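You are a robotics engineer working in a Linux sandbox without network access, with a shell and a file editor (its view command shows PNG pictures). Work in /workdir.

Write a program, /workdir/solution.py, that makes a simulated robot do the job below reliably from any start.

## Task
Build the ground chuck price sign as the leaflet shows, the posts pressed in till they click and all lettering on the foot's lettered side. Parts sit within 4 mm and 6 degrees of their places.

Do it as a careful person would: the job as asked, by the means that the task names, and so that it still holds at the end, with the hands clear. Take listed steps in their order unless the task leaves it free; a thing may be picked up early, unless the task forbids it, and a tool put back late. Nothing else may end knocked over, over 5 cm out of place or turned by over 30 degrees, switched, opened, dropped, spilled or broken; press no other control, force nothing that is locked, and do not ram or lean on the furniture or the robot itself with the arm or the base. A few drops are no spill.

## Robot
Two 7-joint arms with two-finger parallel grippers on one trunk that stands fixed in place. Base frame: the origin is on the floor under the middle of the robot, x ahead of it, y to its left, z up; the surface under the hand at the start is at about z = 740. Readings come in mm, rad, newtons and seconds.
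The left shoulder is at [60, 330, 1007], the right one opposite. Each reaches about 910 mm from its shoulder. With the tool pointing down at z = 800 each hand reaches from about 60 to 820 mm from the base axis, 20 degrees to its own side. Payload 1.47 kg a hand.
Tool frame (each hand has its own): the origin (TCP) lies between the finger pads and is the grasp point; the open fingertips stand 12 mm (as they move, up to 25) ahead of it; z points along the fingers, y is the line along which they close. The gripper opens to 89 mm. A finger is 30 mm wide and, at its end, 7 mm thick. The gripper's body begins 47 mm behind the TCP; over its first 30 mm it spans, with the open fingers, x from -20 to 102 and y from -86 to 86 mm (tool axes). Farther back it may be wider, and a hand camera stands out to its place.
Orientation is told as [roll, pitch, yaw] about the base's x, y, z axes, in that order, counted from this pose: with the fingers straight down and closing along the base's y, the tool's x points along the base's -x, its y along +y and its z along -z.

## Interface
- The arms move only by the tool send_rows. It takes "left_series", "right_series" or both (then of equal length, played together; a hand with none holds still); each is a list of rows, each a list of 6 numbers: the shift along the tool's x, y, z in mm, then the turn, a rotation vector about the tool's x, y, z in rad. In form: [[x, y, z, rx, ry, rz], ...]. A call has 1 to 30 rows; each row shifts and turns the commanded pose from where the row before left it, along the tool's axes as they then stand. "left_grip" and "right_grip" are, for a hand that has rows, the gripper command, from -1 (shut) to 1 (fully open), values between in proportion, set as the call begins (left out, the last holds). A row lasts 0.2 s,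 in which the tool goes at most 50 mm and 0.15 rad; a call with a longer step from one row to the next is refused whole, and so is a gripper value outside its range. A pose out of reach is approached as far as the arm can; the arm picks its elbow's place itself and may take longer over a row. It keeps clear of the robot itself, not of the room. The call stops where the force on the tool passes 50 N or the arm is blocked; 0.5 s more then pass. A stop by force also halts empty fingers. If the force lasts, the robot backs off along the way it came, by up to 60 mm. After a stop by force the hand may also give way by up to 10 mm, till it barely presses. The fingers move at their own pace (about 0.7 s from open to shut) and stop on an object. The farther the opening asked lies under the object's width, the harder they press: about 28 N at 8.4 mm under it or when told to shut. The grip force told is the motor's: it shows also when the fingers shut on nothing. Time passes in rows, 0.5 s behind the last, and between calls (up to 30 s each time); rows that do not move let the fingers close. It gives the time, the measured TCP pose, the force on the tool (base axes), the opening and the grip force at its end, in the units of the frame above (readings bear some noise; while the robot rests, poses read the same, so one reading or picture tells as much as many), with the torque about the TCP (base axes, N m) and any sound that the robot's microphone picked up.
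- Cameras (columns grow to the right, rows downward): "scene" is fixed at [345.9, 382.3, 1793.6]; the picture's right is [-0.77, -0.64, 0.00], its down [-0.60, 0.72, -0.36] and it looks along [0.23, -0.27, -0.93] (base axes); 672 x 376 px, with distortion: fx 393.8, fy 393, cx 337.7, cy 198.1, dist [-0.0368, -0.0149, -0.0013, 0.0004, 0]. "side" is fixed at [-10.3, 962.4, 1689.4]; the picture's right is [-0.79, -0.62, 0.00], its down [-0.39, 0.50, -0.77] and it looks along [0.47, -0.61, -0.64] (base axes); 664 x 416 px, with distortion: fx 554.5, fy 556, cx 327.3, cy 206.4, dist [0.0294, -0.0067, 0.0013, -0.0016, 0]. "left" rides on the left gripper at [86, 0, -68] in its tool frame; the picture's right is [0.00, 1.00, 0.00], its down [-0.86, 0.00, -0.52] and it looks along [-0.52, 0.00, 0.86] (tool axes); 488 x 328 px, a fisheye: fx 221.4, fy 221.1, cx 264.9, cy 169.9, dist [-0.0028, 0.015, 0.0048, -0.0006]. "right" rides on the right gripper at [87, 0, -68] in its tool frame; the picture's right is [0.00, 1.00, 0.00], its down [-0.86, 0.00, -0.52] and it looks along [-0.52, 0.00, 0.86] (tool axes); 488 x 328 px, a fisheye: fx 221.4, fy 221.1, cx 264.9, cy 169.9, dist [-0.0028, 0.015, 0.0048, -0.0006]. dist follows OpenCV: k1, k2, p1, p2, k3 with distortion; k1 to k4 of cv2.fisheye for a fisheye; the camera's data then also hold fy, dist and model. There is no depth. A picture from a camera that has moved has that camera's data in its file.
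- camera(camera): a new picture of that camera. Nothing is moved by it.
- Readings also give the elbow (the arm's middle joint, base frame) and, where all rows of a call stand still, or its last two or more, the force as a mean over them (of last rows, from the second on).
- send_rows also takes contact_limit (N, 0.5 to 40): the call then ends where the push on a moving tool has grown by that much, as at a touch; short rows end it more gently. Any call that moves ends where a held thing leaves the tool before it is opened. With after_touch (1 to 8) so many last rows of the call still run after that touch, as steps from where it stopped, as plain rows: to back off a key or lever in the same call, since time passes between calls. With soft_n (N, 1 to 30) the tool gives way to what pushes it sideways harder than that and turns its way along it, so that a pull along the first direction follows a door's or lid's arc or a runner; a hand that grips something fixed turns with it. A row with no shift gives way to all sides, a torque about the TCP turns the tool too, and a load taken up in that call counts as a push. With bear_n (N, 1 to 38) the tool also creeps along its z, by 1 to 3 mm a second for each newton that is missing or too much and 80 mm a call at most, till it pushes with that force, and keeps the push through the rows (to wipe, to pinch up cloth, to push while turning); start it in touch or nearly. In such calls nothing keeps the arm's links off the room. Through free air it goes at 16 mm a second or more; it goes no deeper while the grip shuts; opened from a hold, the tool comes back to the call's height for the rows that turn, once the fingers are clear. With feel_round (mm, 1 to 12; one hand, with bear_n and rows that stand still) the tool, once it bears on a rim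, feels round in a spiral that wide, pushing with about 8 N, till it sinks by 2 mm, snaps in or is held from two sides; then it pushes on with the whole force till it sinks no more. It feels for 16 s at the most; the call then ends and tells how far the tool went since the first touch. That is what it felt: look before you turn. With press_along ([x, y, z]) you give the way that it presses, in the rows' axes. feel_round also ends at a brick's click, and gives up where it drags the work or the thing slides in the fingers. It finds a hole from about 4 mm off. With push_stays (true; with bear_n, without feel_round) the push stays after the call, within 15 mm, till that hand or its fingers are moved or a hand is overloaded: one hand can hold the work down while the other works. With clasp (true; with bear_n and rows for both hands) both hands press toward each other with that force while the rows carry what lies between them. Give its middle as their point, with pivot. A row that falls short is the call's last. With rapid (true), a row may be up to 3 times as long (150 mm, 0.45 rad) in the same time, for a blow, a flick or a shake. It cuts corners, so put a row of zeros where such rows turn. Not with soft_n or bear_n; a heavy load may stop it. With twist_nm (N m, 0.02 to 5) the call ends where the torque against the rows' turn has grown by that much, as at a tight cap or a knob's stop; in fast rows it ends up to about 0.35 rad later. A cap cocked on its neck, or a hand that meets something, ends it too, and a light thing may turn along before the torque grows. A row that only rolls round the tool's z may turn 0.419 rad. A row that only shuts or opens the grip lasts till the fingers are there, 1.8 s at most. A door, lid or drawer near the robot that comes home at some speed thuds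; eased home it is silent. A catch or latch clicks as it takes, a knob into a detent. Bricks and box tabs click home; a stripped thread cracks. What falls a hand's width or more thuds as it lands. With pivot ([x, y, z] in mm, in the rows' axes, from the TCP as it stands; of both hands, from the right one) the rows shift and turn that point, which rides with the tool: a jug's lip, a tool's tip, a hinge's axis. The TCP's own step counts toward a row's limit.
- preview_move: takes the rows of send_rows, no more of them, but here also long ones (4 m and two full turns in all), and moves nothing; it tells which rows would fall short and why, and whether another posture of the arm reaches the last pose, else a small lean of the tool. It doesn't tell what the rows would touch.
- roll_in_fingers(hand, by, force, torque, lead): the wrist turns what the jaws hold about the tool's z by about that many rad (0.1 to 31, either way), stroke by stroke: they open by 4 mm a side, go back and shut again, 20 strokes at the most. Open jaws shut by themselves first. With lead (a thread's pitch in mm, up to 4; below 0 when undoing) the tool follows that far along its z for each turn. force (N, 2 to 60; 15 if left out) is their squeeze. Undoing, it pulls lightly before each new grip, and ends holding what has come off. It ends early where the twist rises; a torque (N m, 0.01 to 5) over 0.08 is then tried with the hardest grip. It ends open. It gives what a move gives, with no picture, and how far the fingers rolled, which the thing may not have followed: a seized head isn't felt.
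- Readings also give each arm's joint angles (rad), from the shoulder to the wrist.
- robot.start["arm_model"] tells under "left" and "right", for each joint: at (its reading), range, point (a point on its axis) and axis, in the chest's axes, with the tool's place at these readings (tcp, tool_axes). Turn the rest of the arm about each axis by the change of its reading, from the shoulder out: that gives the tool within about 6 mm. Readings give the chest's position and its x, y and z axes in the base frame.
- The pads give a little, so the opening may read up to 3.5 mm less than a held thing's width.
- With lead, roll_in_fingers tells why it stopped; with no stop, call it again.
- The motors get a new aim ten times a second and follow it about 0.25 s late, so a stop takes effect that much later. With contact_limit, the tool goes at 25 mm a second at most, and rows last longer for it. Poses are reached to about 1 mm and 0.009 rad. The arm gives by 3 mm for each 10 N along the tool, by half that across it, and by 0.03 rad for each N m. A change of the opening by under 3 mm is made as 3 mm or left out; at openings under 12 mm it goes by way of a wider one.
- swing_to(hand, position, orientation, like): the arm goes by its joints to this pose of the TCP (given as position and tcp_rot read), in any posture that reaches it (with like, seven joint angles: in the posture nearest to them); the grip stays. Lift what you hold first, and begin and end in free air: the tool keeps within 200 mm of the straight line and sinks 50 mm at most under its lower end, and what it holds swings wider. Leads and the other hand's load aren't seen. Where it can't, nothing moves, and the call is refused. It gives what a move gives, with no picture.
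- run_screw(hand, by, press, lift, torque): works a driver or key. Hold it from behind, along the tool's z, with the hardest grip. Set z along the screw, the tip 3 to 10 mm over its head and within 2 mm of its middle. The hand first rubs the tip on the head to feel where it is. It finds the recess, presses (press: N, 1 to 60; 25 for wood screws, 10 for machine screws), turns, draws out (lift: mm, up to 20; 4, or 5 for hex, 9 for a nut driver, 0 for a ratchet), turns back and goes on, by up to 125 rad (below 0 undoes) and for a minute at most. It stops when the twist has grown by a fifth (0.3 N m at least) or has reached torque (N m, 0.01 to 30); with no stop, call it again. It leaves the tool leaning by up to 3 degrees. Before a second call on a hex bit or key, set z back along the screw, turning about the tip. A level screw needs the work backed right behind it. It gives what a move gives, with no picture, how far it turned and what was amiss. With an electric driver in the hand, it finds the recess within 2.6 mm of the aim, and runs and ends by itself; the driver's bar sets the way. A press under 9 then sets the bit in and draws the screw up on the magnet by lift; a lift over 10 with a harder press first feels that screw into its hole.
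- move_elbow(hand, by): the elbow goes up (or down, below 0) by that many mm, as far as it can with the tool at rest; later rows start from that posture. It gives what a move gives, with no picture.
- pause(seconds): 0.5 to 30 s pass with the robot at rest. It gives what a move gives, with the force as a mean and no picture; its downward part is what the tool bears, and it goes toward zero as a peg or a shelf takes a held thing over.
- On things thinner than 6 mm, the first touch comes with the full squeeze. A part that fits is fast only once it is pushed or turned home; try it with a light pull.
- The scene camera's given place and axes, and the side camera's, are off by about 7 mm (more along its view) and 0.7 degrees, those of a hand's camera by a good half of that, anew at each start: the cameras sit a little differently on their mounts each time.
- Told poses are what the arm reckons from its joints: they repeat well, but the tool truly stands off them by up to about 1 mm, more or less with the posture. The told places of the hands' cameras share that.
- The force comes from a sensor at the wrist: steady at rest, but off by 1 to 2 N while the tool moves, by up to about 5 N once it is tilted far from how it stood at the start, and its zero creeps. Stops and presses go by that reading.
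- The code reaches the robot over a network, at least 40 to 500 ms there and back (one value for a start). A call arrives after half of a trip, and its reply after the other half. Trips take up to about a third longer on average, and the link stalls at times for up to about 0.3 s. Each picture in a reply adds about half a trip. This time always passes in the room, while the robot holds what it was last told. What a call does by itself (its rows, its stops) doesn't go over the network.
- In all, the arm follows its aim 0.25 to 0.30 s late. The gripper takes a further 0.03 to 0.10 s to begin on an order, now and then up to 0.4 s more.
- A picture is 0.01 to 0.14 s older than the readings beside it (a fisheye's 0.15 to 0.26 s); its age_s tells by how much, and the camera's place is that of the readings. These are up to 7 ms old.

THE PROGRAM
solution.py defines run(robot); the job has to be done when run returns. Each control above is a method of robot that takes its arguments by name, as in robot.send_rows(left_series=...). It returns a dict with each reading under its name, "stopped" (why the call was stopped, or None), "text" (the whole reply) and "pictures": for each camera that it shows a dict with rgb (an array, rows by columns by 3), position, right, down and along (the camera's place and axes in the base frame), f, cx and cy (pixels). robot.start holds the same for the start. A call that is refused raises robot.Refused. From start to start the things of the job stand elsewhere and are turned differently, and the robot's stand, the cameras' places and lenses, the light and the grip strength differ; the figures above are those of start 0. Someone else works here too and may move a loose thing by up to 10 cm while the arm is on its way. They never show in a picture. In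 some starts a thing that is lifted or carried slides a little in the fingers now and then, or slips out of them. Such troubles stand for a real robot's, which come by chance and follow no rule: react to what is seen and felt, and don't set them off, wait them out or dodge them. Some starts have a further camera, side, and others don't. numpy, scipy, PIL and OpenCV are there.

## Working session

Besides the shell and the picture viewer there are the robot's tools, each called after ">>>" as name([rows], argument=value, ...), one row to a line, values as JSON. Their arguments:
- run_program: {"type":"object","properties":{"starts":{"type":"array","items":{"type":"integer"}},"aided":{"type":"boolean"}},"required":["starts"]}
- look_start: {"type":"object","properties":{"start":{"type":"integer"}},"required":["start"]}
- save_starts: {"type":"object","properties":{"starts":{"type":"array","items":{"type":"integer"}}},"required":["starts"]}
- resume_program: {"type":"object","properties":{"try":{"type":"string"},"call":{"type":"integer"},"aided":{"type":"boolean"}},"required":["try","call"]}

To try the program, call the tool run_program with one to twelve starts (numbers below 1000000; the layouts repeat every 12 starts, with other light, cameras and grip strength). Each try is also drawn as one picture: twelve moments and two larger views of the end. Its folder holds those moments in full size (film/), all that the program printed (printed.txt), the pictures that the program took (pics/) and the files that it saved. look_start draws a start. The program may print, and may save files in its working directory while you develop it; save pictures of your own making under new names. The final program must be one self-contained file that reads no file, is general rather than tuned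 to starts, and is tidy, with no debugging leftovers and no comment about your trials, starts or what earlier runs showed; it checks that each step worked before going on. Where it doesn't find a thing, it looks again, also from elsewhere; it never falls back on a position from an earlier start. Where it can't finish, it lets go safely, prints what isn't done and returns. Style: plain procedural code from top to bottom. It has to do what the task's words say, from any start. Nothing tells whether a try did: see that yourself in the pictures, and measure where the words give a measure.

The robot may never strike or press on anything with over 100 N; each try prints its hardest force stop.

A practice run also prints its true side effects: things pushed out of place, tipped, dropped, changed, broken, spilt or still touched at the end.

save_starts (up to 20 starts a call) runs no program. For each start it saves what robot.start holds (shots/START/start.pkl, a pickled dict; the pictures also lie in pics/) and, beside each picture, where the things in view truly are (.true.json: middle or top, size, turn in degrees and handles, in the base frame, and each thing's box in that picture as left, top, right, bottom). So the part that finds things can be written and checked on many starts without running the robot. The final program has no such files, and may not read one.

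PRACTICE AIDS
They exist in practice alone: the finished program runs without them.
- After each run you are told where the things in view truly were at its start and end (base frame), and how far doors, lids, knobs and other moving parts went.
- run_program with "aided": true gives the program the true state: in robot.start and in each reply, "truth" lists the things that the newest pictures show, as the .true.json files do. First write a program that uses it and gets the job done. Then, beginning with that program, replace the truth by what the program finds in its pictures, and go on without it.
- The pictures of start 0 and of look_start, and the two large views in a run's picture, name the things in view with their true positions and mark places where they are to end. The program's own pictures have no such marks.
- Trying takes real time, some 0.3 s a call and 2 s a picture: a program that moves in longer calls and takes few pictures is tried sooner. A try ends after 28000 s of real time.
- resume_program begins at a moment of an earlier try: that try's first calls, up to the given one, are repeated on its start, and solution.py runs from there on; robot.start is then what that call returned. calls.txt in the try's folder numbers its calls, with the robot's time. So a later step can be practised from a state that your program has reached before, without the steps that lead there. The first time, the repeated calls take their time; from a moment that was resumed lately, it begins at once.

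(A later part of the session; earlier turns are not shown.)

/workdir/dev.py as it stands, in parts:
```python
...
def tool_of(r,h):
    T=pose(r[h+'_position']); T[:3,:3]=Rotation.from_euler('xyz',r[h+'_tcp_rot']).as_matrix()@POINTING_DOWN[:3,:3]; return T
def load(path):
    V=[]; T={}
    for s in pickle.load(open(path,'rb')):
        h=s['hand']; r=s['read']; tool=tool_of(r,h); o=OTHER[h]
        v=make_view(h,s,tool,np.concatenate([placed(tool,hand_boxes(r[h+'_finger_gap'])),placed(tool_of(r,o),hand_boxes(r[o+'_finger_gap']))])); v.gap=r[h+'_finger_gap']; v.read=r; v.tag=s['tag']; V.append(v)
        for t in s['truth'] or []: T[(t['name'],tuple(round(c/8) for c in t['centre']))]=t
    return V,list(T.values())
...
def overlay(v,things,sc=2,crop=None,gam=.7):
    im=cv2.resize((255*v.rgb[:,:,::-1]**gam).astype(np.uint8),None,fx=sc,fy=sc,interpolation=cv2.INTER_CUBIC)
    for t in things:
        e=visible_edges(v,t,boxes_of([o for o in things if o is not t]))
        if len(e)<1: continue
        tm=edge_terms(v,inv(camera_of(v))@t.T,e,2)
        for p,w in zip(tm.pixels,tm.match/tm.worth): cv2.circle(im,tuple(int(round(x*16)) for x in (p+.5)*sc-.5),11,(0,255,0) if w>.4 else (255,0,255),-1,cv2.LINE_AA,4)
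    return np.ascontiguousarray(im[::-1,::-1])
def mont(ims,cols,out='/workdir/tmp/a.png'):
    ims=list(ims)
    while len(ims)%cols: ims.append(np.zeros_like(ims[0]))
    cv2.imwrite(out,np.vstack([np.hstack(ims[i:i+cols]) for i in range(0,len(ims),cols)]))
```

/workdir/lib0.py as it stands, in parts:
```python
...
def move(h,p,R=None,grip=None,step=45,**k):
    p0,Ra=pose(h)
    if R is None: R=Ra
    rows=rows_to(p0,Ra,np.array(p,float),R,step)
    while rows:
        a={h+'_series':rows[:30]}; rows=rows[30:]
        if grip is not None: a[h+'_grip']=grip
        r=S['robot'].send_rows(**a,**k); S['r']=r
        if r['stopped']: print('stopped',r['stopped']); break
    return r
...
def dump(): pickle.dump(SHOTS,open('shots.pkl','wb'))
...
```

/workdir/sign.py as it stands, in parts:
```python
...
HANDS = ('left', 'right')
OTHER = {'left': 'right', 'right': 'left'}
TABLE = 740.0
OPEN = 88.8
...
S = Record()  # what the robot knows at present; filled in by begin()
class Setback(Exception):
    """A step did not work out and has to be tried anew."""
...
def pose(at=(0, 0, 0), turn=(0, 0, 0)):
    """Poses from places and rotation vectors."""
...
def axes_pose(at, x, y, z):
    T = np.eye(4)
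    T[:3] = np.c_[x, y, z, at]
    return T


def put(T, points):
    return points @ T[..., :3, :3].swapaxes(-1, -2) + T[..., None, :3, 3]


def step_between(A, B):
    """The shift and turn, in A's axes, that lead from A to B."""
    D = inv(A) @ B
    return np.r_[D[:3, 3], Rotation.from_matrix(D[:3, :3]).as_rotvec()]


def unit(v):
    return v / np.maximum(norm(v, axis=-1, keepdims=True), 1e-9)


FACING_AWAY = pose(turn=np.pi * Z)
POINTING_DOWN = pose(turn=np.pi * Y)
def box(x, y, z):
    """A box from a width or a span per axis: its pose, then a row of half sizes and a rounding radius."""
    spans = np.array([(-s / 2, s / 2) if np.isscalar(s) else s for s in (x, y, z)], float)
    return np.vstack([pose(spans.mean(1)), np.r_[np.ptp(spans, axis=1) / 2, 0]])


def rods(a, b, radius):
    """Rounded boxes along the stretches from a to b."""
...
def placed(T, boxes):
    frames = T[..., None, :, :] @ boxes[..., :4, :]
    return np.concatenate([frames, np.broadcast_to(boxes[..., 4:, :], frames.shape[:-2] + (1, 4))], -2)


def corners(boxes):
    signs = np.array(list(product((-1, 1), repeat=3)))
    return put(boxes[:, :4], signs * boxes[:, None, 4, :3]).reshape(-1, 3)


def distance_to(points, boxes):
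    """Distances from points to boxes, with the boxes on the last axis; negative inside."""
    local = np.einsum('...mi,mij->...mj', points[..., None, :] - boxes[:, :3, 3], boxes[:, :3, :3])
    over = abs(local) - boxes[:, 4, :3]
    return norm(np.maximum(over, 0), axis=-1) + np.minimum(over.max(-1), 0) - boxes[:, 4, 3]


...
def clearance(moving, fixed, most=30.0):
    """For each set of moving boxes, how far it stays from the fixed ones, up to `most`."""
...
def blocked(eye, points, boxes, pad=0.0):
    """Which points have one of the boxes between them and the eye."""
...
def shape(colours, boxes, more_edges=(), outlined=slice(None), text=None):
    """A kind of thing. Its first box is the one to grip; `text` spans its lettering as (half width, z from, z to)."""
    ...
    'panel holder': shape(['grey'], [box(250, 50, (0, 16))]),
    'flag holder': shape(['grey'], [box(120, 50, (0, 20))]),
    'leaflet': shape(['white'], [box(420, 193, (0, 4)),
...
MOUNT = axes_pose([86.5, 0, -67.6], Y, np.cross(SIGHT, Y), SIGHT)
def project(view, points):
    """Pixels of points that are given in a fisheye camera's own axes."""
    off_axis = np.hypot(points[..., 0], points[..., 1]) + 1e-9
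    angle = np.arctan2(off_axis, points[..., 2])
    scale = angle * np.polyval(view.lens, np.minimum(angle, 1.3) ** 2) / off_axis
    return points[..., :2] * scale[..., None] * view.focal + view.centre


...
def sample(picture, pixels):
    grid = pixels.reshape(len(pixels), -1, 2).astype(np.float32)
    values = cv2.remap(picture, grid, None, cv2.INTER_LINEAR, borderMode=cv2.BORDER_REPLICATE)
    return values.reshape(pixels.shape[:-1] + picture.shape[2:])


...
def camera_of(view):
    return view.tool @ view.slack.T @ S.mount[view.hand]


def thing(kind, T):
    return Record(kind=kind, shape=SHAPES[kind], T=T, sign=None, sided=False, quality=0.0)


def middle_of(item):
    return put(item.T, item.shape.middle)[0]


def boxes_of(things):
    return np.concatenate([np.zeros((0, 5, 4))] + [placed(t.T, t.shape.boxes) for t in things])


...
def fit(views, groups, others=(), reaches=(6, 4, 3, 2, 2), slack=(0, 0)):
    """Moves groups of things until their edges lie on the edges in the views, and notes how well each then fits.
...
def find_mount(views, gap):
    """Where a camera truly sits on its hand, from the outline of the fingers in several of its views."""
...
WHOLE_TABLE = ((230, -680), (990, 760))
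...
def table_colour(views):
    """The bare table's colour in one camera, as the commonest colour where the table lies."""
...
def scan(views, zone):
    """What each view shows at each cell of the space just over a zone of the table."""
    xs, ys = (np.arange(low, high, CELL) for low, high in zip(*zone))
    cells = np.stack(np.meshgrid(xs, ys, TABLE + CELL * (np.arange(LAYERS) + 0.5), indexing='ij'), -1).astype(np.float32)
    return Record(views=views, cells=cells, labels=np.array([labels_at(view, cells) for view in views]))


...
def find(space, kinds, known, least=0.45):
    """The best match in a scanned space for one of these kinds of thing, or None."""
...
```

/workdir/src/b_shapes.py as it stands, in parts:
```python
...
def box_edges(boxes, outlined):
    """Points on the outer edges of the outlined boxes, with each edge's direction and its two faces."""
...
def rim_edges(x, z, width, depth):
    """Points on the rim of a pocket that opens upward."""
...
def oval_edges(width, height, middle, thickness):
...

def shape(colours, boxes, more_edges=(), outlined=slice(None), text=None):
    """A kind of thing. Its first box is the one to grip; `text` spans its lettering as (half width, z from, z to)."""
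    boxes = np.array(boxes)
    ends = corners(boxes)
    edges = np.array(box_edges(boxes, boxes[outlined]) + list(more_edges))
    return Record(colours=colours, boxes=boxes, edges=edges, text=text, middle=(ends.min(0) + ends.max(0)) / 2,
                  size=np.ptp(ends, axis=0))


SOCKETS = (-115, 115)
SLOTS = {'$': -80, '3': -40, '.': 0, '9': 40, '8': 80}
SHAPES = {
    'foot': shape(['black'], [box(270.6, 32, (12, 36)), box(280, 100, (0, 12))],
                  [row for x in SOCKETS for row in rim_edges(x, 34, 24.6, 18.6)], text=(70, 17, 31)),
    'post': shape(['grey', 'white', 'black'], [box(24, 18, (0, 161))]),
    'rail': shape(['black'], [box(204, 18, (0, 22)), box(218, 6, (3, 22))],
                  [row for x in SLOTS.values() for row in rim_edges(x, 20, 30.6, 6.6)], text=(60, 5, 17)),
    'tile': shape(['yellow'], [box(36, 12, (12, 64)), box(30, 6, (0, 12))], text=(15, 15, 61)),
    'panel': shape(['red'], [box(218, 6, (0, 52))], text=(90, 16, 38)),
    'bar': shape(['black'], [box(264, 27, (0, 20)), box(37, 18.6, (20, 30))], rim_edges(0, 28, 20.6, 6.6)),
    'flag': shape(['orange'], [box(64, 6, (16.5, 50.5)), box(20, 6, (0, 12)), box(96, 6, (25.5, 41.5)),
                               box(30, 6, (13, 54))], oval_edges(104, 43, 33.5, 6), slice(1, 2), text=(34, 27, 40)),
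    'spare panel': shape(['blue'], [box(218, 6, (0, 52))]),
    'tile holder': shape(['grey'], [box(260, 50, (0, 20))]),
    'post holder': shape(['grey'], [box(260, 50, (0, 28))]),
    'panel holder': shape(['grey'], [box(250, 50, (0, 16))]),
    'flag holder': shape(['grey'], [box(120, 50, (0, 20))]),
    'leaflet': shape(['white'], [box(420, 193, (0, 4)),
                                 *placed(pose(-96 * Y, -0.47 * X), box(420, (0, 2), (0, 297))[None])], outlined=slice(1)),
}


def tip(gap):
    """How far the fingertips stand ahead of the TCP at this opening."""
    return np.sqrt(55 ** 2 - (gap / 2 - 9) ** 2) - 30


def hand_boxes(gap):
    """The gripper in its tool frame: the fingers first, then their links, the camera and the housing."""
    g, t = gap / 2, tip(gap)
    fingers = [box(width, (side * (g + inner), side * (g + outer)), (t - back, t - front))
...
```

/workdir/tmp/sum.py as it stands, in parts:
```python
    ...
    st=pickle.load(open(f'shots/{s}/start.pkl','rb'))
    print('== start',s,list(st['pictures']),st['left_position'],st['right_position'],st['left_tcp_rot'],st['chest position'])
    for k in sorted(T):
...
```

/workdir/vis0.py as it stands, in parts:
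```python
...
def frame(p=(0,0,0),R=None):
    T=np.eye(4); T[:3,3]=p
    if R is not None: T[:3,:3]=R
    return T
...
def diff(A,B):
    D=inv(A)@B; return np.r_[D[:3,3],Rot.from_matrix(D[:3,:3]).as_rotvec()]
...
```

View /workdir/tmp/a.png

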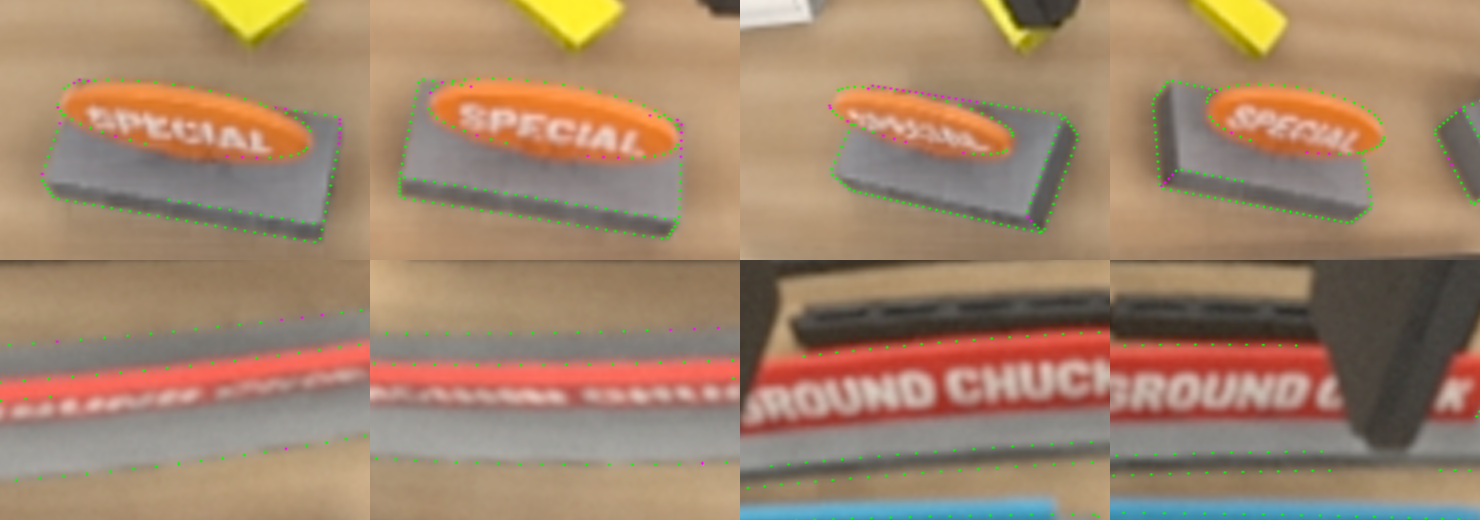

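```bash
cd /workdir && cat > tmp/d5.py <<'E'
from dev import *
ims=[]
for path in('runs/004_start0/shots.pkl','runs/005_start4/shots.pkl'):
    V,TR=load(path); S.mount={h:MOUNT for h in HANDS}
    for i,v in enumerate(V):
        hsv=cv2.cvtColor(v.rgb,cv2.COLOR_RGB2HSV); m=((hsv[...,0]>12)&(hsv[...,0]<30)&(hsv[...,1]>.68)&(hsv[...,2]>.4)).astype(np.uint8)
        n,l,st,c=cv2.connectedComponentsWithStats(cv2.morphologyEx(m,cv2.MORPH_CLOSE,np.ones((5,5))))
        if n>1:
            k=1+st[1:,4].argmax(); ims.append((st[k,4],path[5:8],i,v.tag,cv2.resize(cv2.getRectSubPix((255*v.rgb[:,:,::-1]**.8).astype(np.uint8),(160,120),tuple(c[k])),None,fx=3,fy=3,interpolation=cv2.INTER_CUBIC)[::-1,::-1]))
ims.sort(key=lambda a:-a[0]); print([a[:4] for a in ims[:6]]); mont([a[4] for a in ims[:6]],3)
E
./py tmp/d5.py
```

```text
[(np.int32(5442), '005', 8, 'foot'), (np.int32(4936), '005', 10, 'flag'), (np.int32(2925), '005', 23, 'post side'), (np.int32(2333), '005', 16, 'flag'), (np.int32(1826), '005', 24, 'post side'), (np.int32(1722), '004', 11, 'foot')]
```

View /workdir/tmp/a.png

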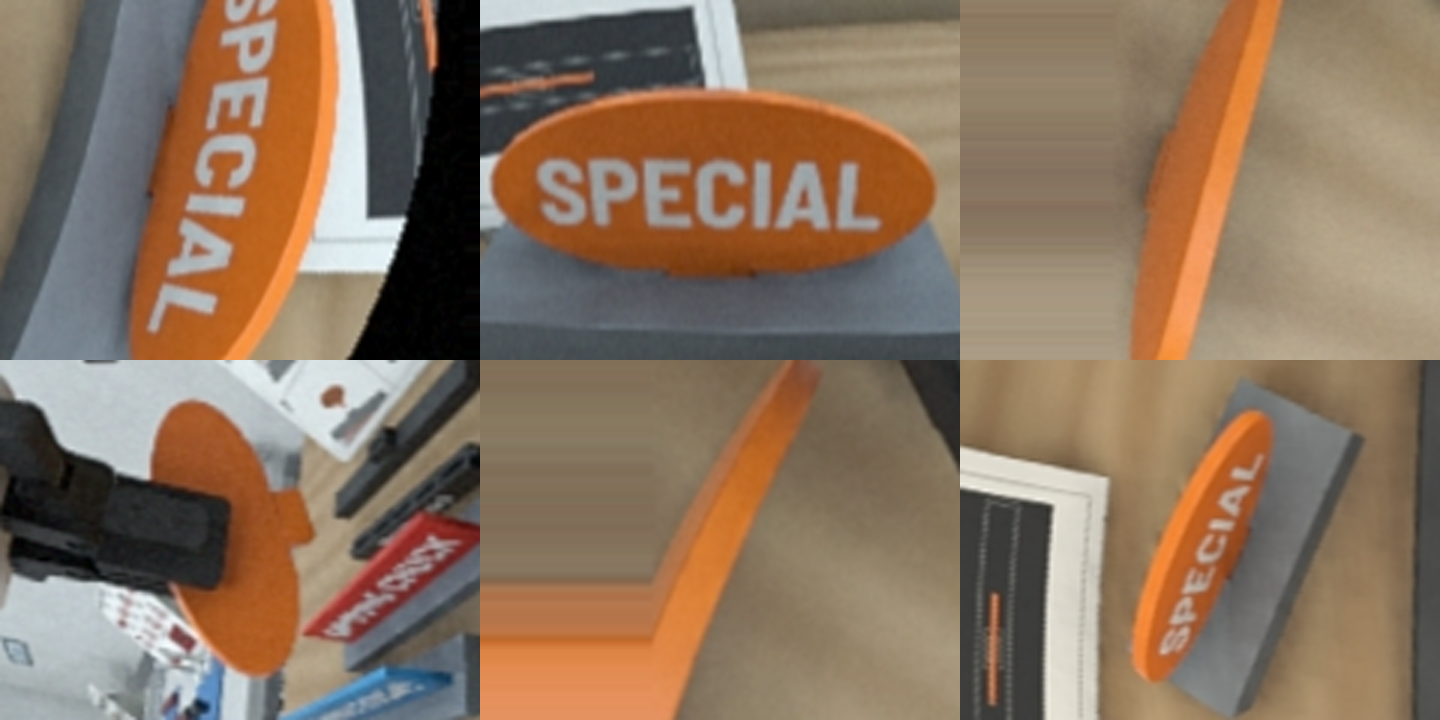

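```bash
cd /workdir && cat > tmp/d5.py <<'E'
from dev import *
V,TR=load('runs/005_start4/shots.pkl'); S.mount={'left':find_mount([v for v in V if v.hand=='left' and v.gap>88][:10],88.8)}
th=[b for b in map(true_thing,[t for t in TR if t['name']!='leaflet']) if b]; f=[t for t in th if t.kind=='flag'][0]; h=[t for t in th if t.kind=='flag holder'][0]
print(f.T,f.shape.middle)
v=V[10]; fit([v],[([h,f],(3,3,3,.01,.01,.01))],th,(5,3,2))
v2=V[8]
im=overlay(v,[f,h],4); c=(np.array([488,328])-project(v,put(inv(camera_of(v)),middle_of(f)))[0])*4
# straightened front face
xs,zs=np.meshgrid(np.arange(-60,60,.2),np.arange(60,0,-.2)); P=put(f.T,np.stack([xs,0*xs-3,zs],-1)); o=(255*sample(v.rgb,project(v,put(inv(camera_of(v)),P)))[:,:,::-1]).astype(np.uint8).copy()
for z in range(0,60,10): cv2.line(o,(0,300-z*5),(600,300-z*5),(255,0,0),1)
mont([cv2.getRectSubPix(im,(600,300),tuple(c)),o],2)
E
./py tmp/d5.py
```

```text
[[ -0.37   0.93   0.   724.  ]
 [ -0.93  -0.37   0.    78.  ]
 [  0.     0.     1.   750.  ]
 [  0.     0.     0.     1.  ]] [ 0.  0. 27.]
```

View /workdir/tmp/a.png

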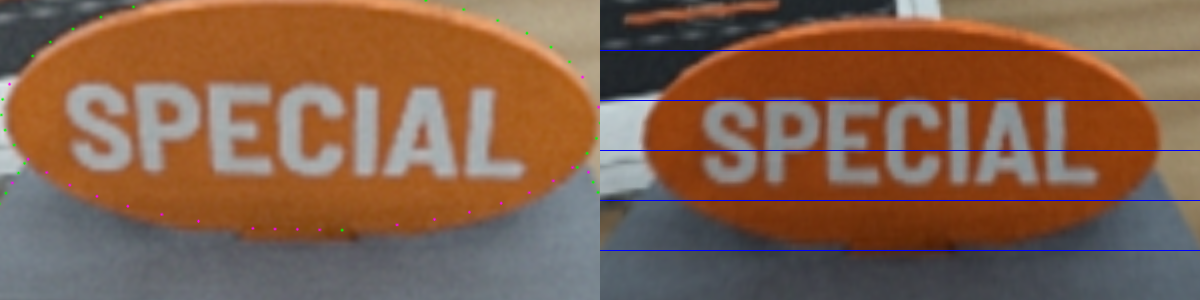

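```bash
cd /workdir
python - <<'E'
p='/workdir/src/b_shapes.py'; s=open(p).read()
a=s.index('def shape(');b=s.index('def tip(')
s=s[:a]+'''def shape(colours, boxes, more_edges=(), outlined=slice(None), text=None):
    """A kind of thing. Its first box is its body; `text` spans its lettering as (half width, Z from, Z to)."""
    boxes = np.array(boxes)
    ends = corners(boxes)
    edges = np.array(box_edges(boxes, boxes[outlined]) + list(more_edges))
    return Record(colours=colours, boxes=boxes, edges=edges, text=text, middle=(ends.min(0) + ends.max(0)) / 2,
                  size=np.ptp(ends, axis=0))


SOCKETS = (-115, 115)
SLOTS = {'$': -80, '3': -40, '.': 0, '9': 40, '8': 80}
SHAPES = {
    'foot': shape(['black'], [box(270.6, 32, (12, 36)), box(280, 100, (0, 12))],
                  [row for x in SOCKETS for row in rim_edges(x, 34, 24.6, 18.6)], text=(65, 18, 30)),
    'post': shape(['grey', 'white', 'black'], [box(24, 18, (0, 161))]),
    'rail': shape(['black'], [box(204, 18, (0, 22)), box(218, 6, (3, 22))],
                  [row for x in SLOTS.values() for row in rim_edges(x, 20, 30.6, 6.6)], text=(55, 6, 16)),
    'tile': shape(['yellow'], [box(36, 12, (12, 64)), box(30, 6, (0, 12))], text=(15, 15, 61)),
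    'panel': shape(['red'], [box(218, 6, (0, 52))], text=(90, 17, 37)),
    'bar': shape(['black'], [box(264, 27, (0, 20)), box(37, 18.6, (20, 30))], rim_edges(0, 28, 20.6, 6.6)),
    'flag': shape(['orange'], [box(60, 6, (15.5, 50.5)), box(20, 6, (0, 11)), box(98, 6, (26, 40)), box(16, 6, (11, 55))],
                  oval_edges(104, 44, 33, 6), slice(1, 2), text=(36, 26, 39)),
    'spare panel': shape(['blue'], [box(218, 6, (0, 52))]),
    'tile holder': shape(['grey'], [box(260, 50, (0, 20))]),
    'post holder': shape(['grey'], [box(260, 50, (0, 28))]),
    'panel holder': shape(['grey'], [box(250, 50, (0, 16))]),
    'flag holder': shape(['grey'], [box(120, 50, (0, 20))]),
    'leaflet': shape(['white'], [box(420, 193, (0, 4)), *placed(pose(-96 * Y, -0.47 * X), box(420, (0, 2), (0, 297))[None])],
                     outlined=slice(1)),
}
# Where a part can be gripped: a block of it, and the axes along which the fingers may close on that block.
GRIP_BLOCKS = {
    'post': [(box(24, 18, (0, 161)), (0, 1))],
    'rail': [(box(204, 18, (0, 22)), (1, 2))],
    'tile': [(box(36, 12, (12, 64)), (0, 1)), (box(26, 12, (0, 64)), (2,))],
    'panel': [(box(218, 6, (0, 52)), (1, 2))],
    'bar': [(box(264, 27, (0, 20)), (1,)), (box(26, 27, (0, 30)), (2,))],
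    'flag': [(box(64, 6, (13, 53)), (1,)), (box(20, 6, (0, 55)), (2,))],
}
ROOM = np.array([box((150, 1100), 1800, (640, TABLE)), box((1010, 1100), 1800, (TABLE, 1600)),
                 box((-200, 150), 860, (640, 1000))])


'''+s[b:]
open(p,'w').write(s)
E
cat > src/e_arms.py <<'E'


# ---------------------------------------------------------------- the arms' reach

def arm_model(start, hand):
    """An arm's joints in the base frame, with the ranges that leave it some freedom."""
    model, chest = start['arm_model'][hand], axes_pose(start['chest position'], *start['chest axes'])
    low, high = np.array(model['range']).T + [[0.12], [-0.12]]
    low[[3, 5]], high[[3, 5]] = (0.4, -1.2), (2.5, 2.4)
    return Record(at=np.array(model['at']), low=low, high=high, points=put(chest, np.array(model['point'])),
                  axes=unit(np.array(model['axis']) @ chest[:3, :3].T),
                  tool=chest @ axes_pose(model['tcp'], *model['tool_axes']))


def forward(hand, q):
    """Tool poses, joint places and joint axes for postures q."""
    arm = S.arm[hand]
    R, shift = np.eye(3)[None], np.zeros((len(q), 3))
    points, axes = np.zeros((2, len(q), 7, 3))
    for k, (point, axis) in enumerate(zip(arm.points, arm.axes)):
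        points[:, k], axes[:, k] = R @ point + shift, R @ axis
        K, angle = np.cross(np.eye(3), axis), (q[:, k] - arm.at[k])[:, None, None]
        R = R @ (np.eye(3) + np.sin(angle) * K + (1 - np.cos(angle)) * (K @ K))
        shift = points[:, k] - R @ point
    T = pose(shift)
    T[:, :3, :3] = R
    return T @ arm.tool, points, axes


def first_postures(hand, tools, swivel=0.0):
    """Postures from which to seek these tool poses: the arm toward them, the last joint turned to suit."""
    arm = S.arm[hand]
    way = tools[:, :3, 3] - 200 * tools[:, :3, 2] - arm.points[1]
    q = np.tile([0, -0.1, swivel, 1.6, 0, 1.2, 0], (len(tools), 1))
    q[:, 0] = np.arctan2(way[:, 1], way[:, 0]) * arm.axes[0, 2] - swivel
    T, _, axes = forward(hand, q)
    q[:, 6] = np.arctan2((np.cross(T[:, :3, 0], tools[:, :3, 0]) * axes[:, 6]).sum(1), (T[:, :3, 0] * tools[:, :3, 0]).sum(1))
    return q


def inverse(hand, tools, q=None, swivel=0.0):
    """Postures that reach the tool poses, sought from q if given, and which of them do."""
    arm, anew = S.arm[hand], q is None
    q = first_postures(hand, tools, swivel) if anew else q.copy()
    rounds = 36 if anew else 12
    for k in range(rounds):
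        T, points, axes = forward(hand, q)
        turn = Rotation.from_matrix(tools[:, :3, :3] @ T[:, :3, :3].swapaxes(1, 2)).as_rotvec()
        error = np.c_[tools[:, :3, 3] - T[:, :3, 3], 250 * turn]
        J = np.concatenate([np.cross(axes, T[:, None, :3, 3] - points), 250 * axes], -1)
        ease = 0.5 * (np.clip(q, arm.low + 0.15, arm.high - 0.15) - q) * (anew and k < rounds - 8)
        ease[:, 2] += 0.25 * (swivel - q[:, 2]) * (anew and k < rounds // 2)
        J[((q <= arm.low) | (q >= arm.high)) & (np.sign(q) * (J @ error[..., None])[..., 0] > 0) & (k > rounds // 2)] = 0
        rest = error[..., None] - J.swapaxes(1, 2) @ ease[..., None]
        step = ease + (J @ np.linalg.solve(J.swapaxes(1, 2) @ J + 100 * np.eye(6), rest))[..., 0]
        q += step / np.maximum(1, abs(step).max(1, keepdims=True) / 0.4)
        if anew and k < rounds // 2:
            q[:, 6] = (q[:, 6] + np.pi) % (2 * np.pi) - np.pi
            q[:, :6] = q[:, :6].clip(arm.low[:6], arm.high[:6])
        else:
            q = q.clip(arm.low, arm.high)
    return q, norm(error, axis=1) < 1.0


def within_reach(hand, tools):
    """A quick test that rules out tool poses that are plainly too far."""
    way = tools[:, :3, 3] - 247 * tools[:, :3, 2] - S.arm[hand].points[1]
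    along = (way * tools[:, :3, 2]).sum(1)
    return np.hypot(along, norm(way - along[:, None] * tools[:, :3, 2], axis=1) - 76) < 646


def strain(hand, q):
    """How awkward postures are."""
    arm = S.arm[hand]
    near_limit = np.clip(1 - np.minimum(q - arm.low, arm.high - q) / 0.3, 0, 1)
    return 0.7 * (near_limit ** 2).sum(1) + 0.15 * q[:, 2] ** 2 + 0.08 * q[:, 4] ** 2


def link_boxes(hand, q):
    """The arm from the shoulder to the flange, as rounded rods."""
    T, points, _ = forward(hand, q)
    behind = points[:, 6] - 100 * T[:, :3, 2]
    return np.stack([rods(points[:, 1], points[:, 3], 68), rods(points[:, 3], points[:, 5], 64),
                     rods(points[:, 5], behind, 52), rods(behind, points[:, 6] - 40 * T[:, :3, 2], 45)], 1)


def tool_now(hand):
    T = pose(S.now[hand + '_position'])
    T[:3, :3] = Rotation.from_euler('xyz', S.now[hand + '_tcp_rot']).as_matrix()
    return T @ POINTING_DOWN


def posture_now(hand):
    return np.array(S.now[hand + '_joint angles'])


def gap_now(hand):
    return S.now[hand + '_finger_gap']


def load_boxes(hand):
    """The hand and what it holds, in the tool frame."""
    held = S.held[hand]
    boxes = hand_boxes(gap_now(hand))
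    return np.concatenate([boxes, placed(inv(held.grip), held.item.shape.boxes)]) if held else boxes


def arm_boxes(hand, loaded=True):
    on_tool = load_boxes(hand) if loaded else hand_boxes(gap_now(hand))
    return np.concatenate([link_boxes(hand, posture_now(hand)[None])[0], placed(tool_now(hand), on_tool)])


def obstacles(leaving_out=None):
    """The room and all things that no hand holds."""
    away = [leaving_out] + [held.item for held in S.held.values() if held]
    return np.concatenate([ROOM, boxes_of([t for t in S.things if all(t is not a for a in away)])])


def postures(hand, tools, ways_out, on_tool, fixed, margin):
    """For tool poses that are entered and left in a straight line: a cost (infinite where the hand or the arm
    would not reach or not keep clear), and the postures at the inner and the outer end of that line."""
    outer = pose(ways_out) @ tools
    cost, inner_q, outer_q = np.full(len(tools), np.inf), np.zeros((len(tools), 7)), np.zeros((len(tools), 7))
    k = np.flatnonzero(within_reach(hand, tools) & within_reach(hand, outer))
    room = np.full(len(tools), 12.0)
    for share in np.linspace(0, 1, 1 + int(np.ceil(norm(ways_out, axis=-1).max(initial=0) / 22))):
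        between = tools[k] + share * (outer[k] - tools[k])
        room[k] = np.minimum(room[k], clearance(placed(between, on_tool), fixed, 12 + margin) - margin)
        k = k[room[k] > 0]
    for swivel in (0, -0.8, 0.8):
        if not len(k):
            break
        q, reached = inverse(hand, tools[k], swivel=swivel)
        q_out, reached_out = inverse(hand, outer[k], q)
        good = reached & reached_out & (abs(q - q_out).max(1) < 1)
        for end in (q, q_out):
            good[good] = clearance(link_boxes(hand, end[good])[:, 1:], fixed) > 12
        cost[k[good]] = (np.maximum(strain(hand, q), strain(hand, q_out)) + 0.8 * (1 - room[k] / 12) ** 2)[good]
        inner_q[k], outer_q[k], k = q, q_out, k[~good]
    return Record(cost=cost, inner=inner_q, outer=outer_q)


# ---------------------------------------------------------------- moving

def act(control, **arguments):
    """Works one of the robot's controls, takes in its readings, and notices when a held part has gone."""
    S.now = getattr(S.robot, control)(**arguments)
    S.clicks += sum('heard' in line and ('snap' in line or 'click' in line) for line in S.now['text'].split('\n'))
    for hand, held in S.held.items():
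        if held:
            held.item.T = tool_now(hand) @ inv(held.grip)
            if gap_now(hand) < max(1.3, held.width - 6) or hand + '_series' in arguments and 'left the tool' in (S.now['stopped'] or ''):
                S.held[hand] = None
                held.item.lost = True
                raise Setback(f'the {held.item.kind} slipped out of the {hand} hand')
    return S.now['stopped']


def straight(hand, goal, speed=40.0, **options):
    """Moves the tool in a straight line; returns why it stopped short, or None."""
    start = tool_now(hand)
    step = step_between(start, goal)
    count = int(max(1, np.ceil(norm(step[:3]) / speed), np.ceil(norm(step[3:]) / 0.12)))
    shares = np.linspace(0, 1, count + 1)[:, None]
    way = pose(shares * step[:3], shares * step[3:])
    rows = [step_between(a, b).tolist() for a, b in zip(way, way[1:])]
    for first in range(0, count, 30):
        stopped = act('send_rows', **{hand + '_series': rows[first:first + 30]}, **options)
        if stopped:
            return stopped
    return None


def shift(hand, by, speed=40.0, **options):
    return straight(hand, pose(by) @ tool_now(hand), speed, **options)


def set_gap(hand, gap):
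    act('send_rows', **{hand + '_series': [[0.0] * 6], hand + '_grip': float(np.clip(2 * gap / OPEN - 1, -1, 1))})


def path_room(hand, path, fixed):
    """How clear the arm keeps on a path through postures, beyond what it needs; it may be close at the two ends."""
    q = np.concatenate([np.linspace(a, b, 2 + int(abs(b - a).max() / 0.06)) for a, b in zip(path, path[1:])])
    tools = forward(hand, q)[0]
    room = np.minimum(clearance(link_boxes(hand, q)[:, 1:], fixed, 45), clearance(placed(tools, load_boxes(hand)), fixed, 45))
    gone = np.r_[0, np.cumsum(abs(np.diff(q, axis=0)).max(1))]
    needed = np.minimum(30, np.minimum(room[0] - 3 + 25 * gone, room[-1] - 3 + 25 * (gone[-1] - gone)))
    return (room - needed).min()


def raised(hand, q, height):
    """A posture with the tool higher and nearer to the shoulder, if there is one."""
    tool = forward(hand, q[None])[0]
    inward = unit((S.arm[hand].points[1] - tool[0, :3, 3]) * [1, 1, 0])
    for back in (0, 0.4, 1):
        higher, reached = inverse(hand, pose(height * (Z + back * inward)) @ tool, q[None])
        if reached[0]:
            return higher[0]
    return q


def find_path(hand, goal, fixed):
    """Postures that lead from the present one to the goal, clear of everything."""
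    start = posture_now(hand)
    if path_room(hand, [start, goal], fixed) >= 0:
        return [start, goal]
    starts, goals = ([[]] + [[raised(hand, q, height)] for height in (70, 150, 240)] for q in (start, goal))
    high = np.array([0, -0.6, 0, 1.5, 0, 1.5, 0])
    middles = [[]] + [[np.where([1, 0, 0, 0, 0, 0, 1], q, high) for q in (start, goal)], [S.parked[hand]]]
    for middle, first, last in sorted(product(range(3), range(4), range(4)), key=lambda c: (c[0], c[1] + c[2]))[1:]:
        path = [start, *starts[first], *middles[middle], *goals[last], goal]
        if path_room(hand, path, fixed) >= 0:
            return path
    return None


def swing(hand, a, b):
    """Swings from posture a to posture b, in stretches short enough for the arm to keep to the line between them."""
    for q in np.linspace(a, b, 1 + int(np.ceil(max(abs(b - a)[:4].max() / 0.7, abs(b - a)[4:].max() / 1.6, 0.1))))[1:]:
        tool = forward(hand, q[None])[0][0]
        angles = Rotation.from_matrix((tool @ POINTING_DOWN)[:3, :3]).as_euler('xyz')
        try:
            stopped = act('swing_to', hand=hand, position=tool[:3, 3].tolist(), orientation=angles.tolist(), like=q.tolist())
        except S.robot.Refused as refusal:
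            stopped = str(refusal)
        if stopped:
            raise Setback(f'the {hand} arm could not swing: {stopped}')


def travel(hand, goal):
    """Takes an arm through free air to a posture; the other arm makes way if it has to."""
    other = OTHER[hand]
    path = find_path(hand, goal, np.concatenate([obstacles(), arm_boxes(other)]))
    if path is None and not is_parked(other):
        way_home = find_path(other, S.parked[other], np.concatenate([obstacles(), arm_boxes(hand)])) or []
        for a, b in zip(way_home, way_home[1:]):
            swing(other, a, b)
        path = find_path(hand, goal, np.concatenate([obstacles(), arm_boxes(other)]))
    if path is None:
        raise Setback(f'the {hand} arm has no free way')
    for a, b in zip(path, path[1:]):
        swing(hand, a, b)


def is_parked(hand):
    return abs(posture_now(hand) - S.parked[hand])[:6].max() < 0.15


def park(hand):
    if not is_parked(hand):
        travel(hand, np.r_[S.parked[hand][:6], posture_now(hand)[6].clip(-2.8, 2.8)])
E
cat > src/f_planning.py <<'E'


# ---------------------------------------------------------------- choosing grips and viewpoints

SPARE_GAP = 14.0  # how much wider than a part the fingers open round it
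RISE = 70.0  # how far over a resting part a hand stops to look, and how far it lifts it
MEETING = np.array([400.0, 0, 960])
# Each part's height in the finished sign, and how far it goes down in touch with its neighbours to get there.
SEATS = {'post': (14, 22), 'rail': (36, 139), 'tile': (46, 12), 'panel': (110, 65), 'bar': (163, 12), 'flag': (182, 11)}


def list_grips(kind):
    """All sensible grips on a kind of part: tool poses in the part's frame, widths and costs."""
    pad = np.array(list(product(np.arange(-14, 15, 2.0), [0], np.arange(-37, 0, 2.0))))
    solid, grips = SHAPES[kind], []
    for block, axes in GRIP_BLOCKS[kind]:
        for axis, turn, sign, tilt in product(axes, (1, 2), (-1, 1), np.radians([0, 10, -10, 20, -20, 32, -32, 45, -45, 58, -58])):
            closing, inward = np.eye(3)[axis], sign * np.eye(3)[(axis + turn) % 3]
            along = np.cross(closing, inward)
            width, depth, length = 2 * abs(np.array([closing, inward, along])) @ block[4, :3]
            tilted = axes_pose((0, 0, 0), along, closing, inward) @ pose(turn=tilt * Y)
            points = put(tilted, pad)
            bites = [depth - 1.6] if depth < 13 else [b for b in (13, 17, 23, 32, 42) if b < depth - 1]
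            offsets = np.unique(np.linspace(-1, 1, 7 if length > 100 else 5) * np.clip(length / 2 - 12, 0, 66))
            for bite, offset in product(bites, offsets):
                sunk = bite - np.cos(tilt) - 15 * abs(np.sin(tilt))
                touching = points[points @ inward + sunk + np.cos(tilt) > 0]
                tip_at = block[:3, 3] + (sunk + np.cos(tilt) - depth / 2) * inward + (offset - touching.mean(0) @ along) * along
                area = 4 * np.sum(distance_to(points + tip_at, block[None]) < 0)
                lever = abs((tip_at + touching.mean(0) - solid.middle)[0]) * (kind != 'tile')
                cost = 2.5 * max(0, 1 - area / 450) ** 2 + 0.6 * abs(tilt) + lever / 60 + 0.4 * (width > 50)
                for side in (np.eye(4), FACING_AWAY):
                    grips.append((pose(tip_at) @ tilted @ side @ pose(-tip(width) * Z), width, cost if area > 50 else np.inf))
    T, width, cost = map(np.array, zip(*grips))
    for w in np.unique(width):
        cost[(width == w) & (clearance(placed(T, hand_boxes(w)[6:]), solid.boxes) < 3)] = np.inf
    good = np.isfinite(cost)
    return Record(T=T[good], width=width[good], cost=cost[good])


def finger_room(width, spare=SPARE_GAP):
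    """The space a hand takes while it closes on a part, or opens from it."""
    return np.concatenate([hand_boxes(min(OPEN, width + spare)), hand_boxes(width)[:2]])


def rate_grips(hand, grips, T, rise, fixed, spare=SPARE_GAP):
    """Costs and postures for taking or leaving a part at pose T, straight from above, by each of the grips."""
    tools = T @ grips.T
    out = Record(cost=np.full(len(tools), np.inf), inner=np.zeros((len(tools), 7)), outer=np.zeros((len(tools), 7)))
    for width in np.unique(grips.width):
        k = np.flatnonzero((grips.width == width) & (tools[:, 2, 2] < -0.4))
        rated = postures(hand, tools[k], rise * Z, finger_room(width, spare), fixed, 1.0)
        out.cost[k], out.inner[k], out.outer[k] = rated.cost + grips.cost[k], rated.inner, rated.outer
    return out


def arrival(kind):
    """How far over its seat a part arrives."""
    return {'tile': 82, 'rail': 165}.get(kind, SEATS[kind][1] + 40)


def seats_of(item, x):
    """The poses that count as seated at a place along the sign, in the foot's frame."""
    seat = pose([x, 0, SEATS[item.kind][0]])
    return [seat] if item.shape.text else [seat, seat @ FACING_AWAY]


def seating_costs(hand, item, x, grips):
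    """For each grip, what it costs to seat the part with it."""
    return np.min([rate_grips(hand, grips, S.foot.T @ seat, arrival(item.kind), obstacles(item)).cost
                   for seat in seats_of(item, x)], 0)


def some_of(grips, k):
    return Record(T=grips.T[k], width=grips.width[k], cost=grips.cost[k])


def cheapest(cost, most):
    k = np.argsort(cost)[:most]
    return k[np.isfinite(cost[k])]


def room_for_two(grip, width, others):
    """How clear a second hand, at each of the other grips, keeps of a hand at this grip while one comes and one goes."""
    def swept(T, w):
        return np.concatenate([placed(T @ pose(-back * Z), finger_room(w)) for back in (0, 35)], -3)
    room = np.zeros(len(others.T))
    for w in np.unique(others.width):
        room[others.width == w] = clearance(swept(others.T[others.width == w], w), swept(grip, width), 12)
    return room


def handover_costs(grip, width, takers, taker_costs):
    room = room_for_two(grip, width, takers)
    return np.where(room > 3.5, taker_costs + 1.5 * (1 - room / 12) ** 2, np.inf)


def plan_pick(item, places, shunned=()):
    """The best hand and grip to pick up a part that is to go to one of these places along the sign. Seating it with
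    the same grip is best, handing it over next best, and laying it down for another grip the last resort."""
    grips, options = S.grips[item.kind], []
    seating = {hand: [seating_costs(hand, item, x, grips) for x in places] for hand in HANDS}
    for hand, spare in product(HANDS, (SPARE_GAP, 7)):
        picking = rate_grips(hand, grips, item.T, RISE, obstacles(item), spare)
        own = picking.cost + 0.6 * (spare < SPARE_GAP) + [sum(s == (hand, k) for s in shunned) for k in range(len(grips.T))]
        onward = np.minimum(np.max(seating[hand], 0), 20.0)
        takers = [cheapest(cost, 60) for cost in seating[OTHER[hand]]]
        for k in cheapest(own, 70) if all(map(len, takers)) and (own + onward).min() > 5 else ():
            onward[k] = min(onward[k], 4 + max(handover_costs(grips.T[k], grips.width[k], some_of(grips, t), cost[t]).min()
                                               for t, cost in zip(takers, seating[OTHER[hand]])))
        options += [Record(cost=own[k] + onward[k], hand=hand, index=k, grip=grips.T[k], width=grips.width[k], spare=spare,
                           posture=picking.outer[k]) for k in cheapest(own + onward, 1)]
    return min(options, key=lambda o: o.cost, default=None)


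def meeting_poses(item, count=1500):
    """Poses in all orientations for a part in the free air between the arms."""
    turns = Rotation.random(count, random_state=1).as_rotvec()
    places = MEETING + np.random.default_rng(1).uniform(-1, 1, (count, 3)) * [50, 70, 30]
    return pose(places, turns) @ pose(-item.shape.middle)


def unhandiness(hand, tools):
    """How far tools point from down, ahead and toward the other arm."""
    handy = unit(np.array([0.45, -0.7 * np.sign(S.arm[hand].points[1, 1]), -0.55]))
    return 1 - tools[..., :3, 2] @ handy


def effort(hand, q):
    return 0.12 * norm(q - posture_now(hand), axis=-1)


def plan_handover(giver, x):
    """Where the hands meet, and the grip by which the other hand takes the part to seat it."""
    held, taker = S.held[giver], OTHER[giver]
    grips, fixed = S.grips[held.item.kind], obstacles()
    cost = seating_costs(taker, held.item, x, grips)
    k = cheapest(cost, 200)
    cost = handover_costs(held.grip, held.width, some_of(grips, k), cost[k])
    meetings = meeting_poses(held.item)
    for index in k[cheapest(cost, 6)]:
        grip, width = grips.T[index], grips.width[index]
        T = meetings[cheapest(unhandiness(giver, meetings @ held.grip) ** 2 + unhandiness(taker, meetings @ grip) ** 2, 120)]
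        giving, taking = (postures(hand, T @ g, -back * (T @ g)[:, :3, 2], hand_boxes(OPEN), fixed, 35)
                          for hand, g, back in ((giver, held.grip, 60), (taker, grip, RISE)))
        for n in cheapest(giving.cost + taking.cost + effort(giver, giving.inner) + effort(taker, taking.outer), 40):
            arms = link_boxes(giver, giving.inner[[n]]), link_boxes(taker, taking.inner[[n]])
            if clearance(arms[0], arms[1][0]) > 25 and clearance(placed(T[n], held.item.shape.boxes), fixed) > 25:
                return Record(grip=grip, width=width, giving=giving.inner[n], taking=taking.outer[n])
    return None


def viewpoints(point, facing, cone, distances):
    """Tool poses whose camera looks at a point from within a cone round a direction, with a cost for each."""
    rng = np.random.default_rng(2)
    out = unit(rng.normal(size=(6000, 3)))
    out = out[out @ facing > np.cos(cone)][:260]
    distance = rng.uniform(*distances, len(out))
    across = unit(np.cross(rng.normal(size=out.shape) * 0.45 + unit(Z + X), -out))
    tools = pose(point + distance[:, None] * out)
    tools[:, :3, :3] = np.stack([np.cross(across, -out), across, -out], -1)
    tools = tools @ pose(turn=0.36 * Y) @ pose(-MOUNT[:3, 3])
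    return tools, distance / 120 + 3 * (1 - out @ facing)


def plan_view(hand, points, facing, cone, distances=(190, 330), extra=np.zeros((0, 5, 4)), screens=None):
    """The best posture from which a hand's camera sees these points, or None."""
    tools, cost = viewpoints(points.mean(0), unit(facing), cone, distances)
    fixed = np.concatenate([obstacles(), arm_boxes(OTHER[hand]), extra])
    rated = postures(hand, tools, 0 * Z, load_boxes(hand), fixed, 30)
    cost = cost + rated.cost + effort(hand, rated.inner)
    for k in np.flatnonzero(np.isfinite(cost)):
        in_the_way = np.concatenate([fixed if screens is None else screens, placed(tools[k], load_boxes(hand))])
        hidden = blocked((tools[k] @ MOUNT)[:3, 3], points, in_the_way).mean()
        cost[k] += 6 * hidden if hidden < 0.7 else np.inf
    return next((Record(hand=hand, posture=rated.inner[k], cost=cost[k]) for k in cheapest(cost, 1)), None)
E
cat > tmp/p1.py <<'E'
from dev import *
import time
def setup(s):
    st=pickle.load(open(f'shots/{s%12}/start.pkl','rb')); S.now=dict(st); S.arm={h:arm_model(st,h) for h in HANDS}; S.held={h:None for h in HANDS}
    V,TR=load(f'runs/007_start{s}/shots.pkl'); S.mount={h:MOUNT for h in HANDS}
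    try: S.things=pickle.load(open(f'tmp/things{s}.pkl','rb'))
    except FileNotFoundError:
        S.things=[b for b in map(true_thing,[t for t in TR if t['name'] not in('leaflet','post holder')]) if b]
        M=pickle.load(open('tmp/mounts.pkl','rb')); S.mount={h:M[s,h] for h in HANDS}; V=V[:12]; S.table_colour={h:table_colour([v for v in V if v.hand==h]) for h in HANDS}; sp=scan(V,WHOLE_TABLE)
        L=find(sp,['leaflet'],S.things,0); L.T=L.T@FACING_AWAY if L.T[0,1]<0 else L.T; L.name='leaflet'; S.things.append(L); H=find(sp,['post holder'],S.things); H.name='ph'; S.things.append(H)
        pickle.dump(S.things,open(f'tmp/things{s}.pkl','wb'))
    S.foot=[t for t in S.things if t.kind=='foot'][0]
    S.parked={h:inverse(h,(pose([300,sg*560,1040],sg*1.57*Z)@POINTING_DOWN)[None])[0][0] for h,sg in zip(HANDS,(1,-1))}
    for h in HANDS: setq(h,S.parked[h])
def setq(h,q):
    T=forward(h,q[None])[0][0]; S.now[h+'_joint angles']=q; S.now[h+'_position']=T[:3,3]; S.now[h+'_tcp_rot']=Rotation.from_matrix((T@POINTING_DOWN)[:3,:3]).as_euler('xyz')
if __name__=='__main__':
  t0=time.time(); S.grips={k:list_grips(k) for k in GRIP_BLOCKS}; print({k:len(g.T) for k,g in S.grips.items()},time.time()-t0)
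  for s in map(int,sys.argv[1:]):
    setup(s); print('==',s)
    N={'dollar':'$','three':'3','point':'.','nine':'9','eight':'8'}
    jobs=[(t,x) for t,x in zip(sorted([t for t in S.things if t.kind=='post'],key=lambda t:-t.T[1,3]),SOCKETS)]+[(t,0) for t in S.things if t.kind=='rail']
    jobs+=[(t,SLOTS[v]) for k,v in N.items() for t in S.things if k in t.name]+[(t,0) for k in('panel','bar','flag') for t in S.things if t.kind==k]
    for t,x in jobs:
        t0=time.time(); p=plan_pick(t,[x]); msg=''
        if p is not None:
            T=t.T@p.grip; msg=f'{p.hand} c{p.cost:.1f} w{p.width:.0f} sp{p.spare:.0f} tilt{np.degrees(np.arccos(-T[2,2])):.0f} path{len(find_path(p.hand,p.posture,obstacles()) or [])}'
            if 4<p.cost and not np.isfinite(seating_costs(p.hand,t,x,some_of(S.grips[t.kind],[p.index])))[0]:
                S.held[p.hand]=Record(item=t,grip=p.grip,width=p.width); h=plan_handover(p.hand,x); S.held[p.hand]=None; msg+=' HANDOVER '+('none' if h is None else f'{(forward(p.hand,h.giving[None])[0][0,:3,2]).round(1)} {(forward(OTHER[p.hand],h.taking[None])[0][0,:3,2]).round(1)}')
        print(f'  {t.name:19s}',msg or 'NONE',f'{time.time()-t0:.1f}s'); t.T=S.foot.T@seats_of(t,x)[0]
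E
./py tmp/p1.py 12 18
```

```text
{'post': 1256, 'rail': 1160, 'tile': 2502, 'panel': 2208, 'bar': 1174, 'flag': 1614} 1.2196156978607178
== 12
  grooved post        right c1.1 w24 sp14 tilt32 path2 1.1s
  grooved post        right c0.7 w24 sp14 tilt32 path2 1.1s
  price rail          left c0.9 w18 sp14 tilt10 path2 0.7s
  dollar tile         left c5.8 w36 sp14 tilt0 path3 HANDOVER [-0.2 -0.4 -0.9] [-0.4  0.9 -0.3] 5.8s
  figure three tile   right c21.6 w64 sp14 tiltnan path3 HANDOVER [-0.1  0.7 -0.7] [-0.3 -0.7 -0.6] 3.2s
  point tile          right c0.5 w12 sp14 tilt10 path2 1.3s
  figure nine tile    right c5.9 w36 sp14 tilt10 path2 HANDOVER [ 0.5 -0.1 -0.9] [-0.5 -0.8 -0.4] 2.8s
  figure eight tile   right c5.7 w36 sp14 tiltnan path2 HANDOVER [ 0.8 -0.1 -0.6] [-0.4 -0.8 -0.4] 2.5s
  ground chuck panel  left c0.0 w6 sp14 tilt0 path2 1.5s
  cross bar           left c0.4 w27 sp14 tilt0 path2 1.1s
  offer flag          left c0.0 w6 sp14 tilt0 path2 1.3s
== 18
  grooved post        left c1.4 w24 sp14 tilt32 path2 1.1s
  grooved post        right c0.3 w24 sp14 tilt10 path2 1.3s
  price rail          left c0.8 w18 sp14 tilt10 path2 0.6s
  dollar tile         right c5.8 w36 sp14 tilt0 path2 HANDOVER [-0.5  0.8 -0.3] [-0.1 -0.4 -0.9] 4.3s
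  figure three tile   left c6.5 w36 sp14 tilt10 path2 HANDOVER [-0.2 -0.9 -0.4] [-0.   0.3 -1. ] 1.5s
  point tile          right c5.5 w36 sp14 tilt0 path3 HANDOVER [-0.2  0.9 -0.2] [-0.2 -0.3 -0.9] 3.8s
  figure nine tile    right c6.0 w36 sp7 tilt0 path3 HANDOVER [ 0.6  0.1 -0.8] [-0.5 -0.8 -0.4] 3.8s
  figure eight tile   right c5.7 w36 sp14 tilt0 path2 HANDOVER [ 0.8 -0.1 -0.6] [-0.4 -0.8 -0.4] 2.2s
  ground chuck panel  left c0.0 w6 sp14 tilt0 path2 1.2s
  cross bar           left c0.4 w27 sp14 tilt0 path2 0.8s
  offer flag          left c0.0 w6 sp14 tilt0 path3 1.6s/workdir/tmp/p1.py:27: RuntimeWarning: invalid value encountered in arccos
  T=t.T@p.grip; msg=f'{p.hand} c{p.cost:.1f} w{p.width:.0f} sp{p.spare:.0f} tilt{np.degrees(np.arccos(-T[2,2])):.0f} path{len(find_path(p.hand,p.posture,obstacles()) or [])}'
```

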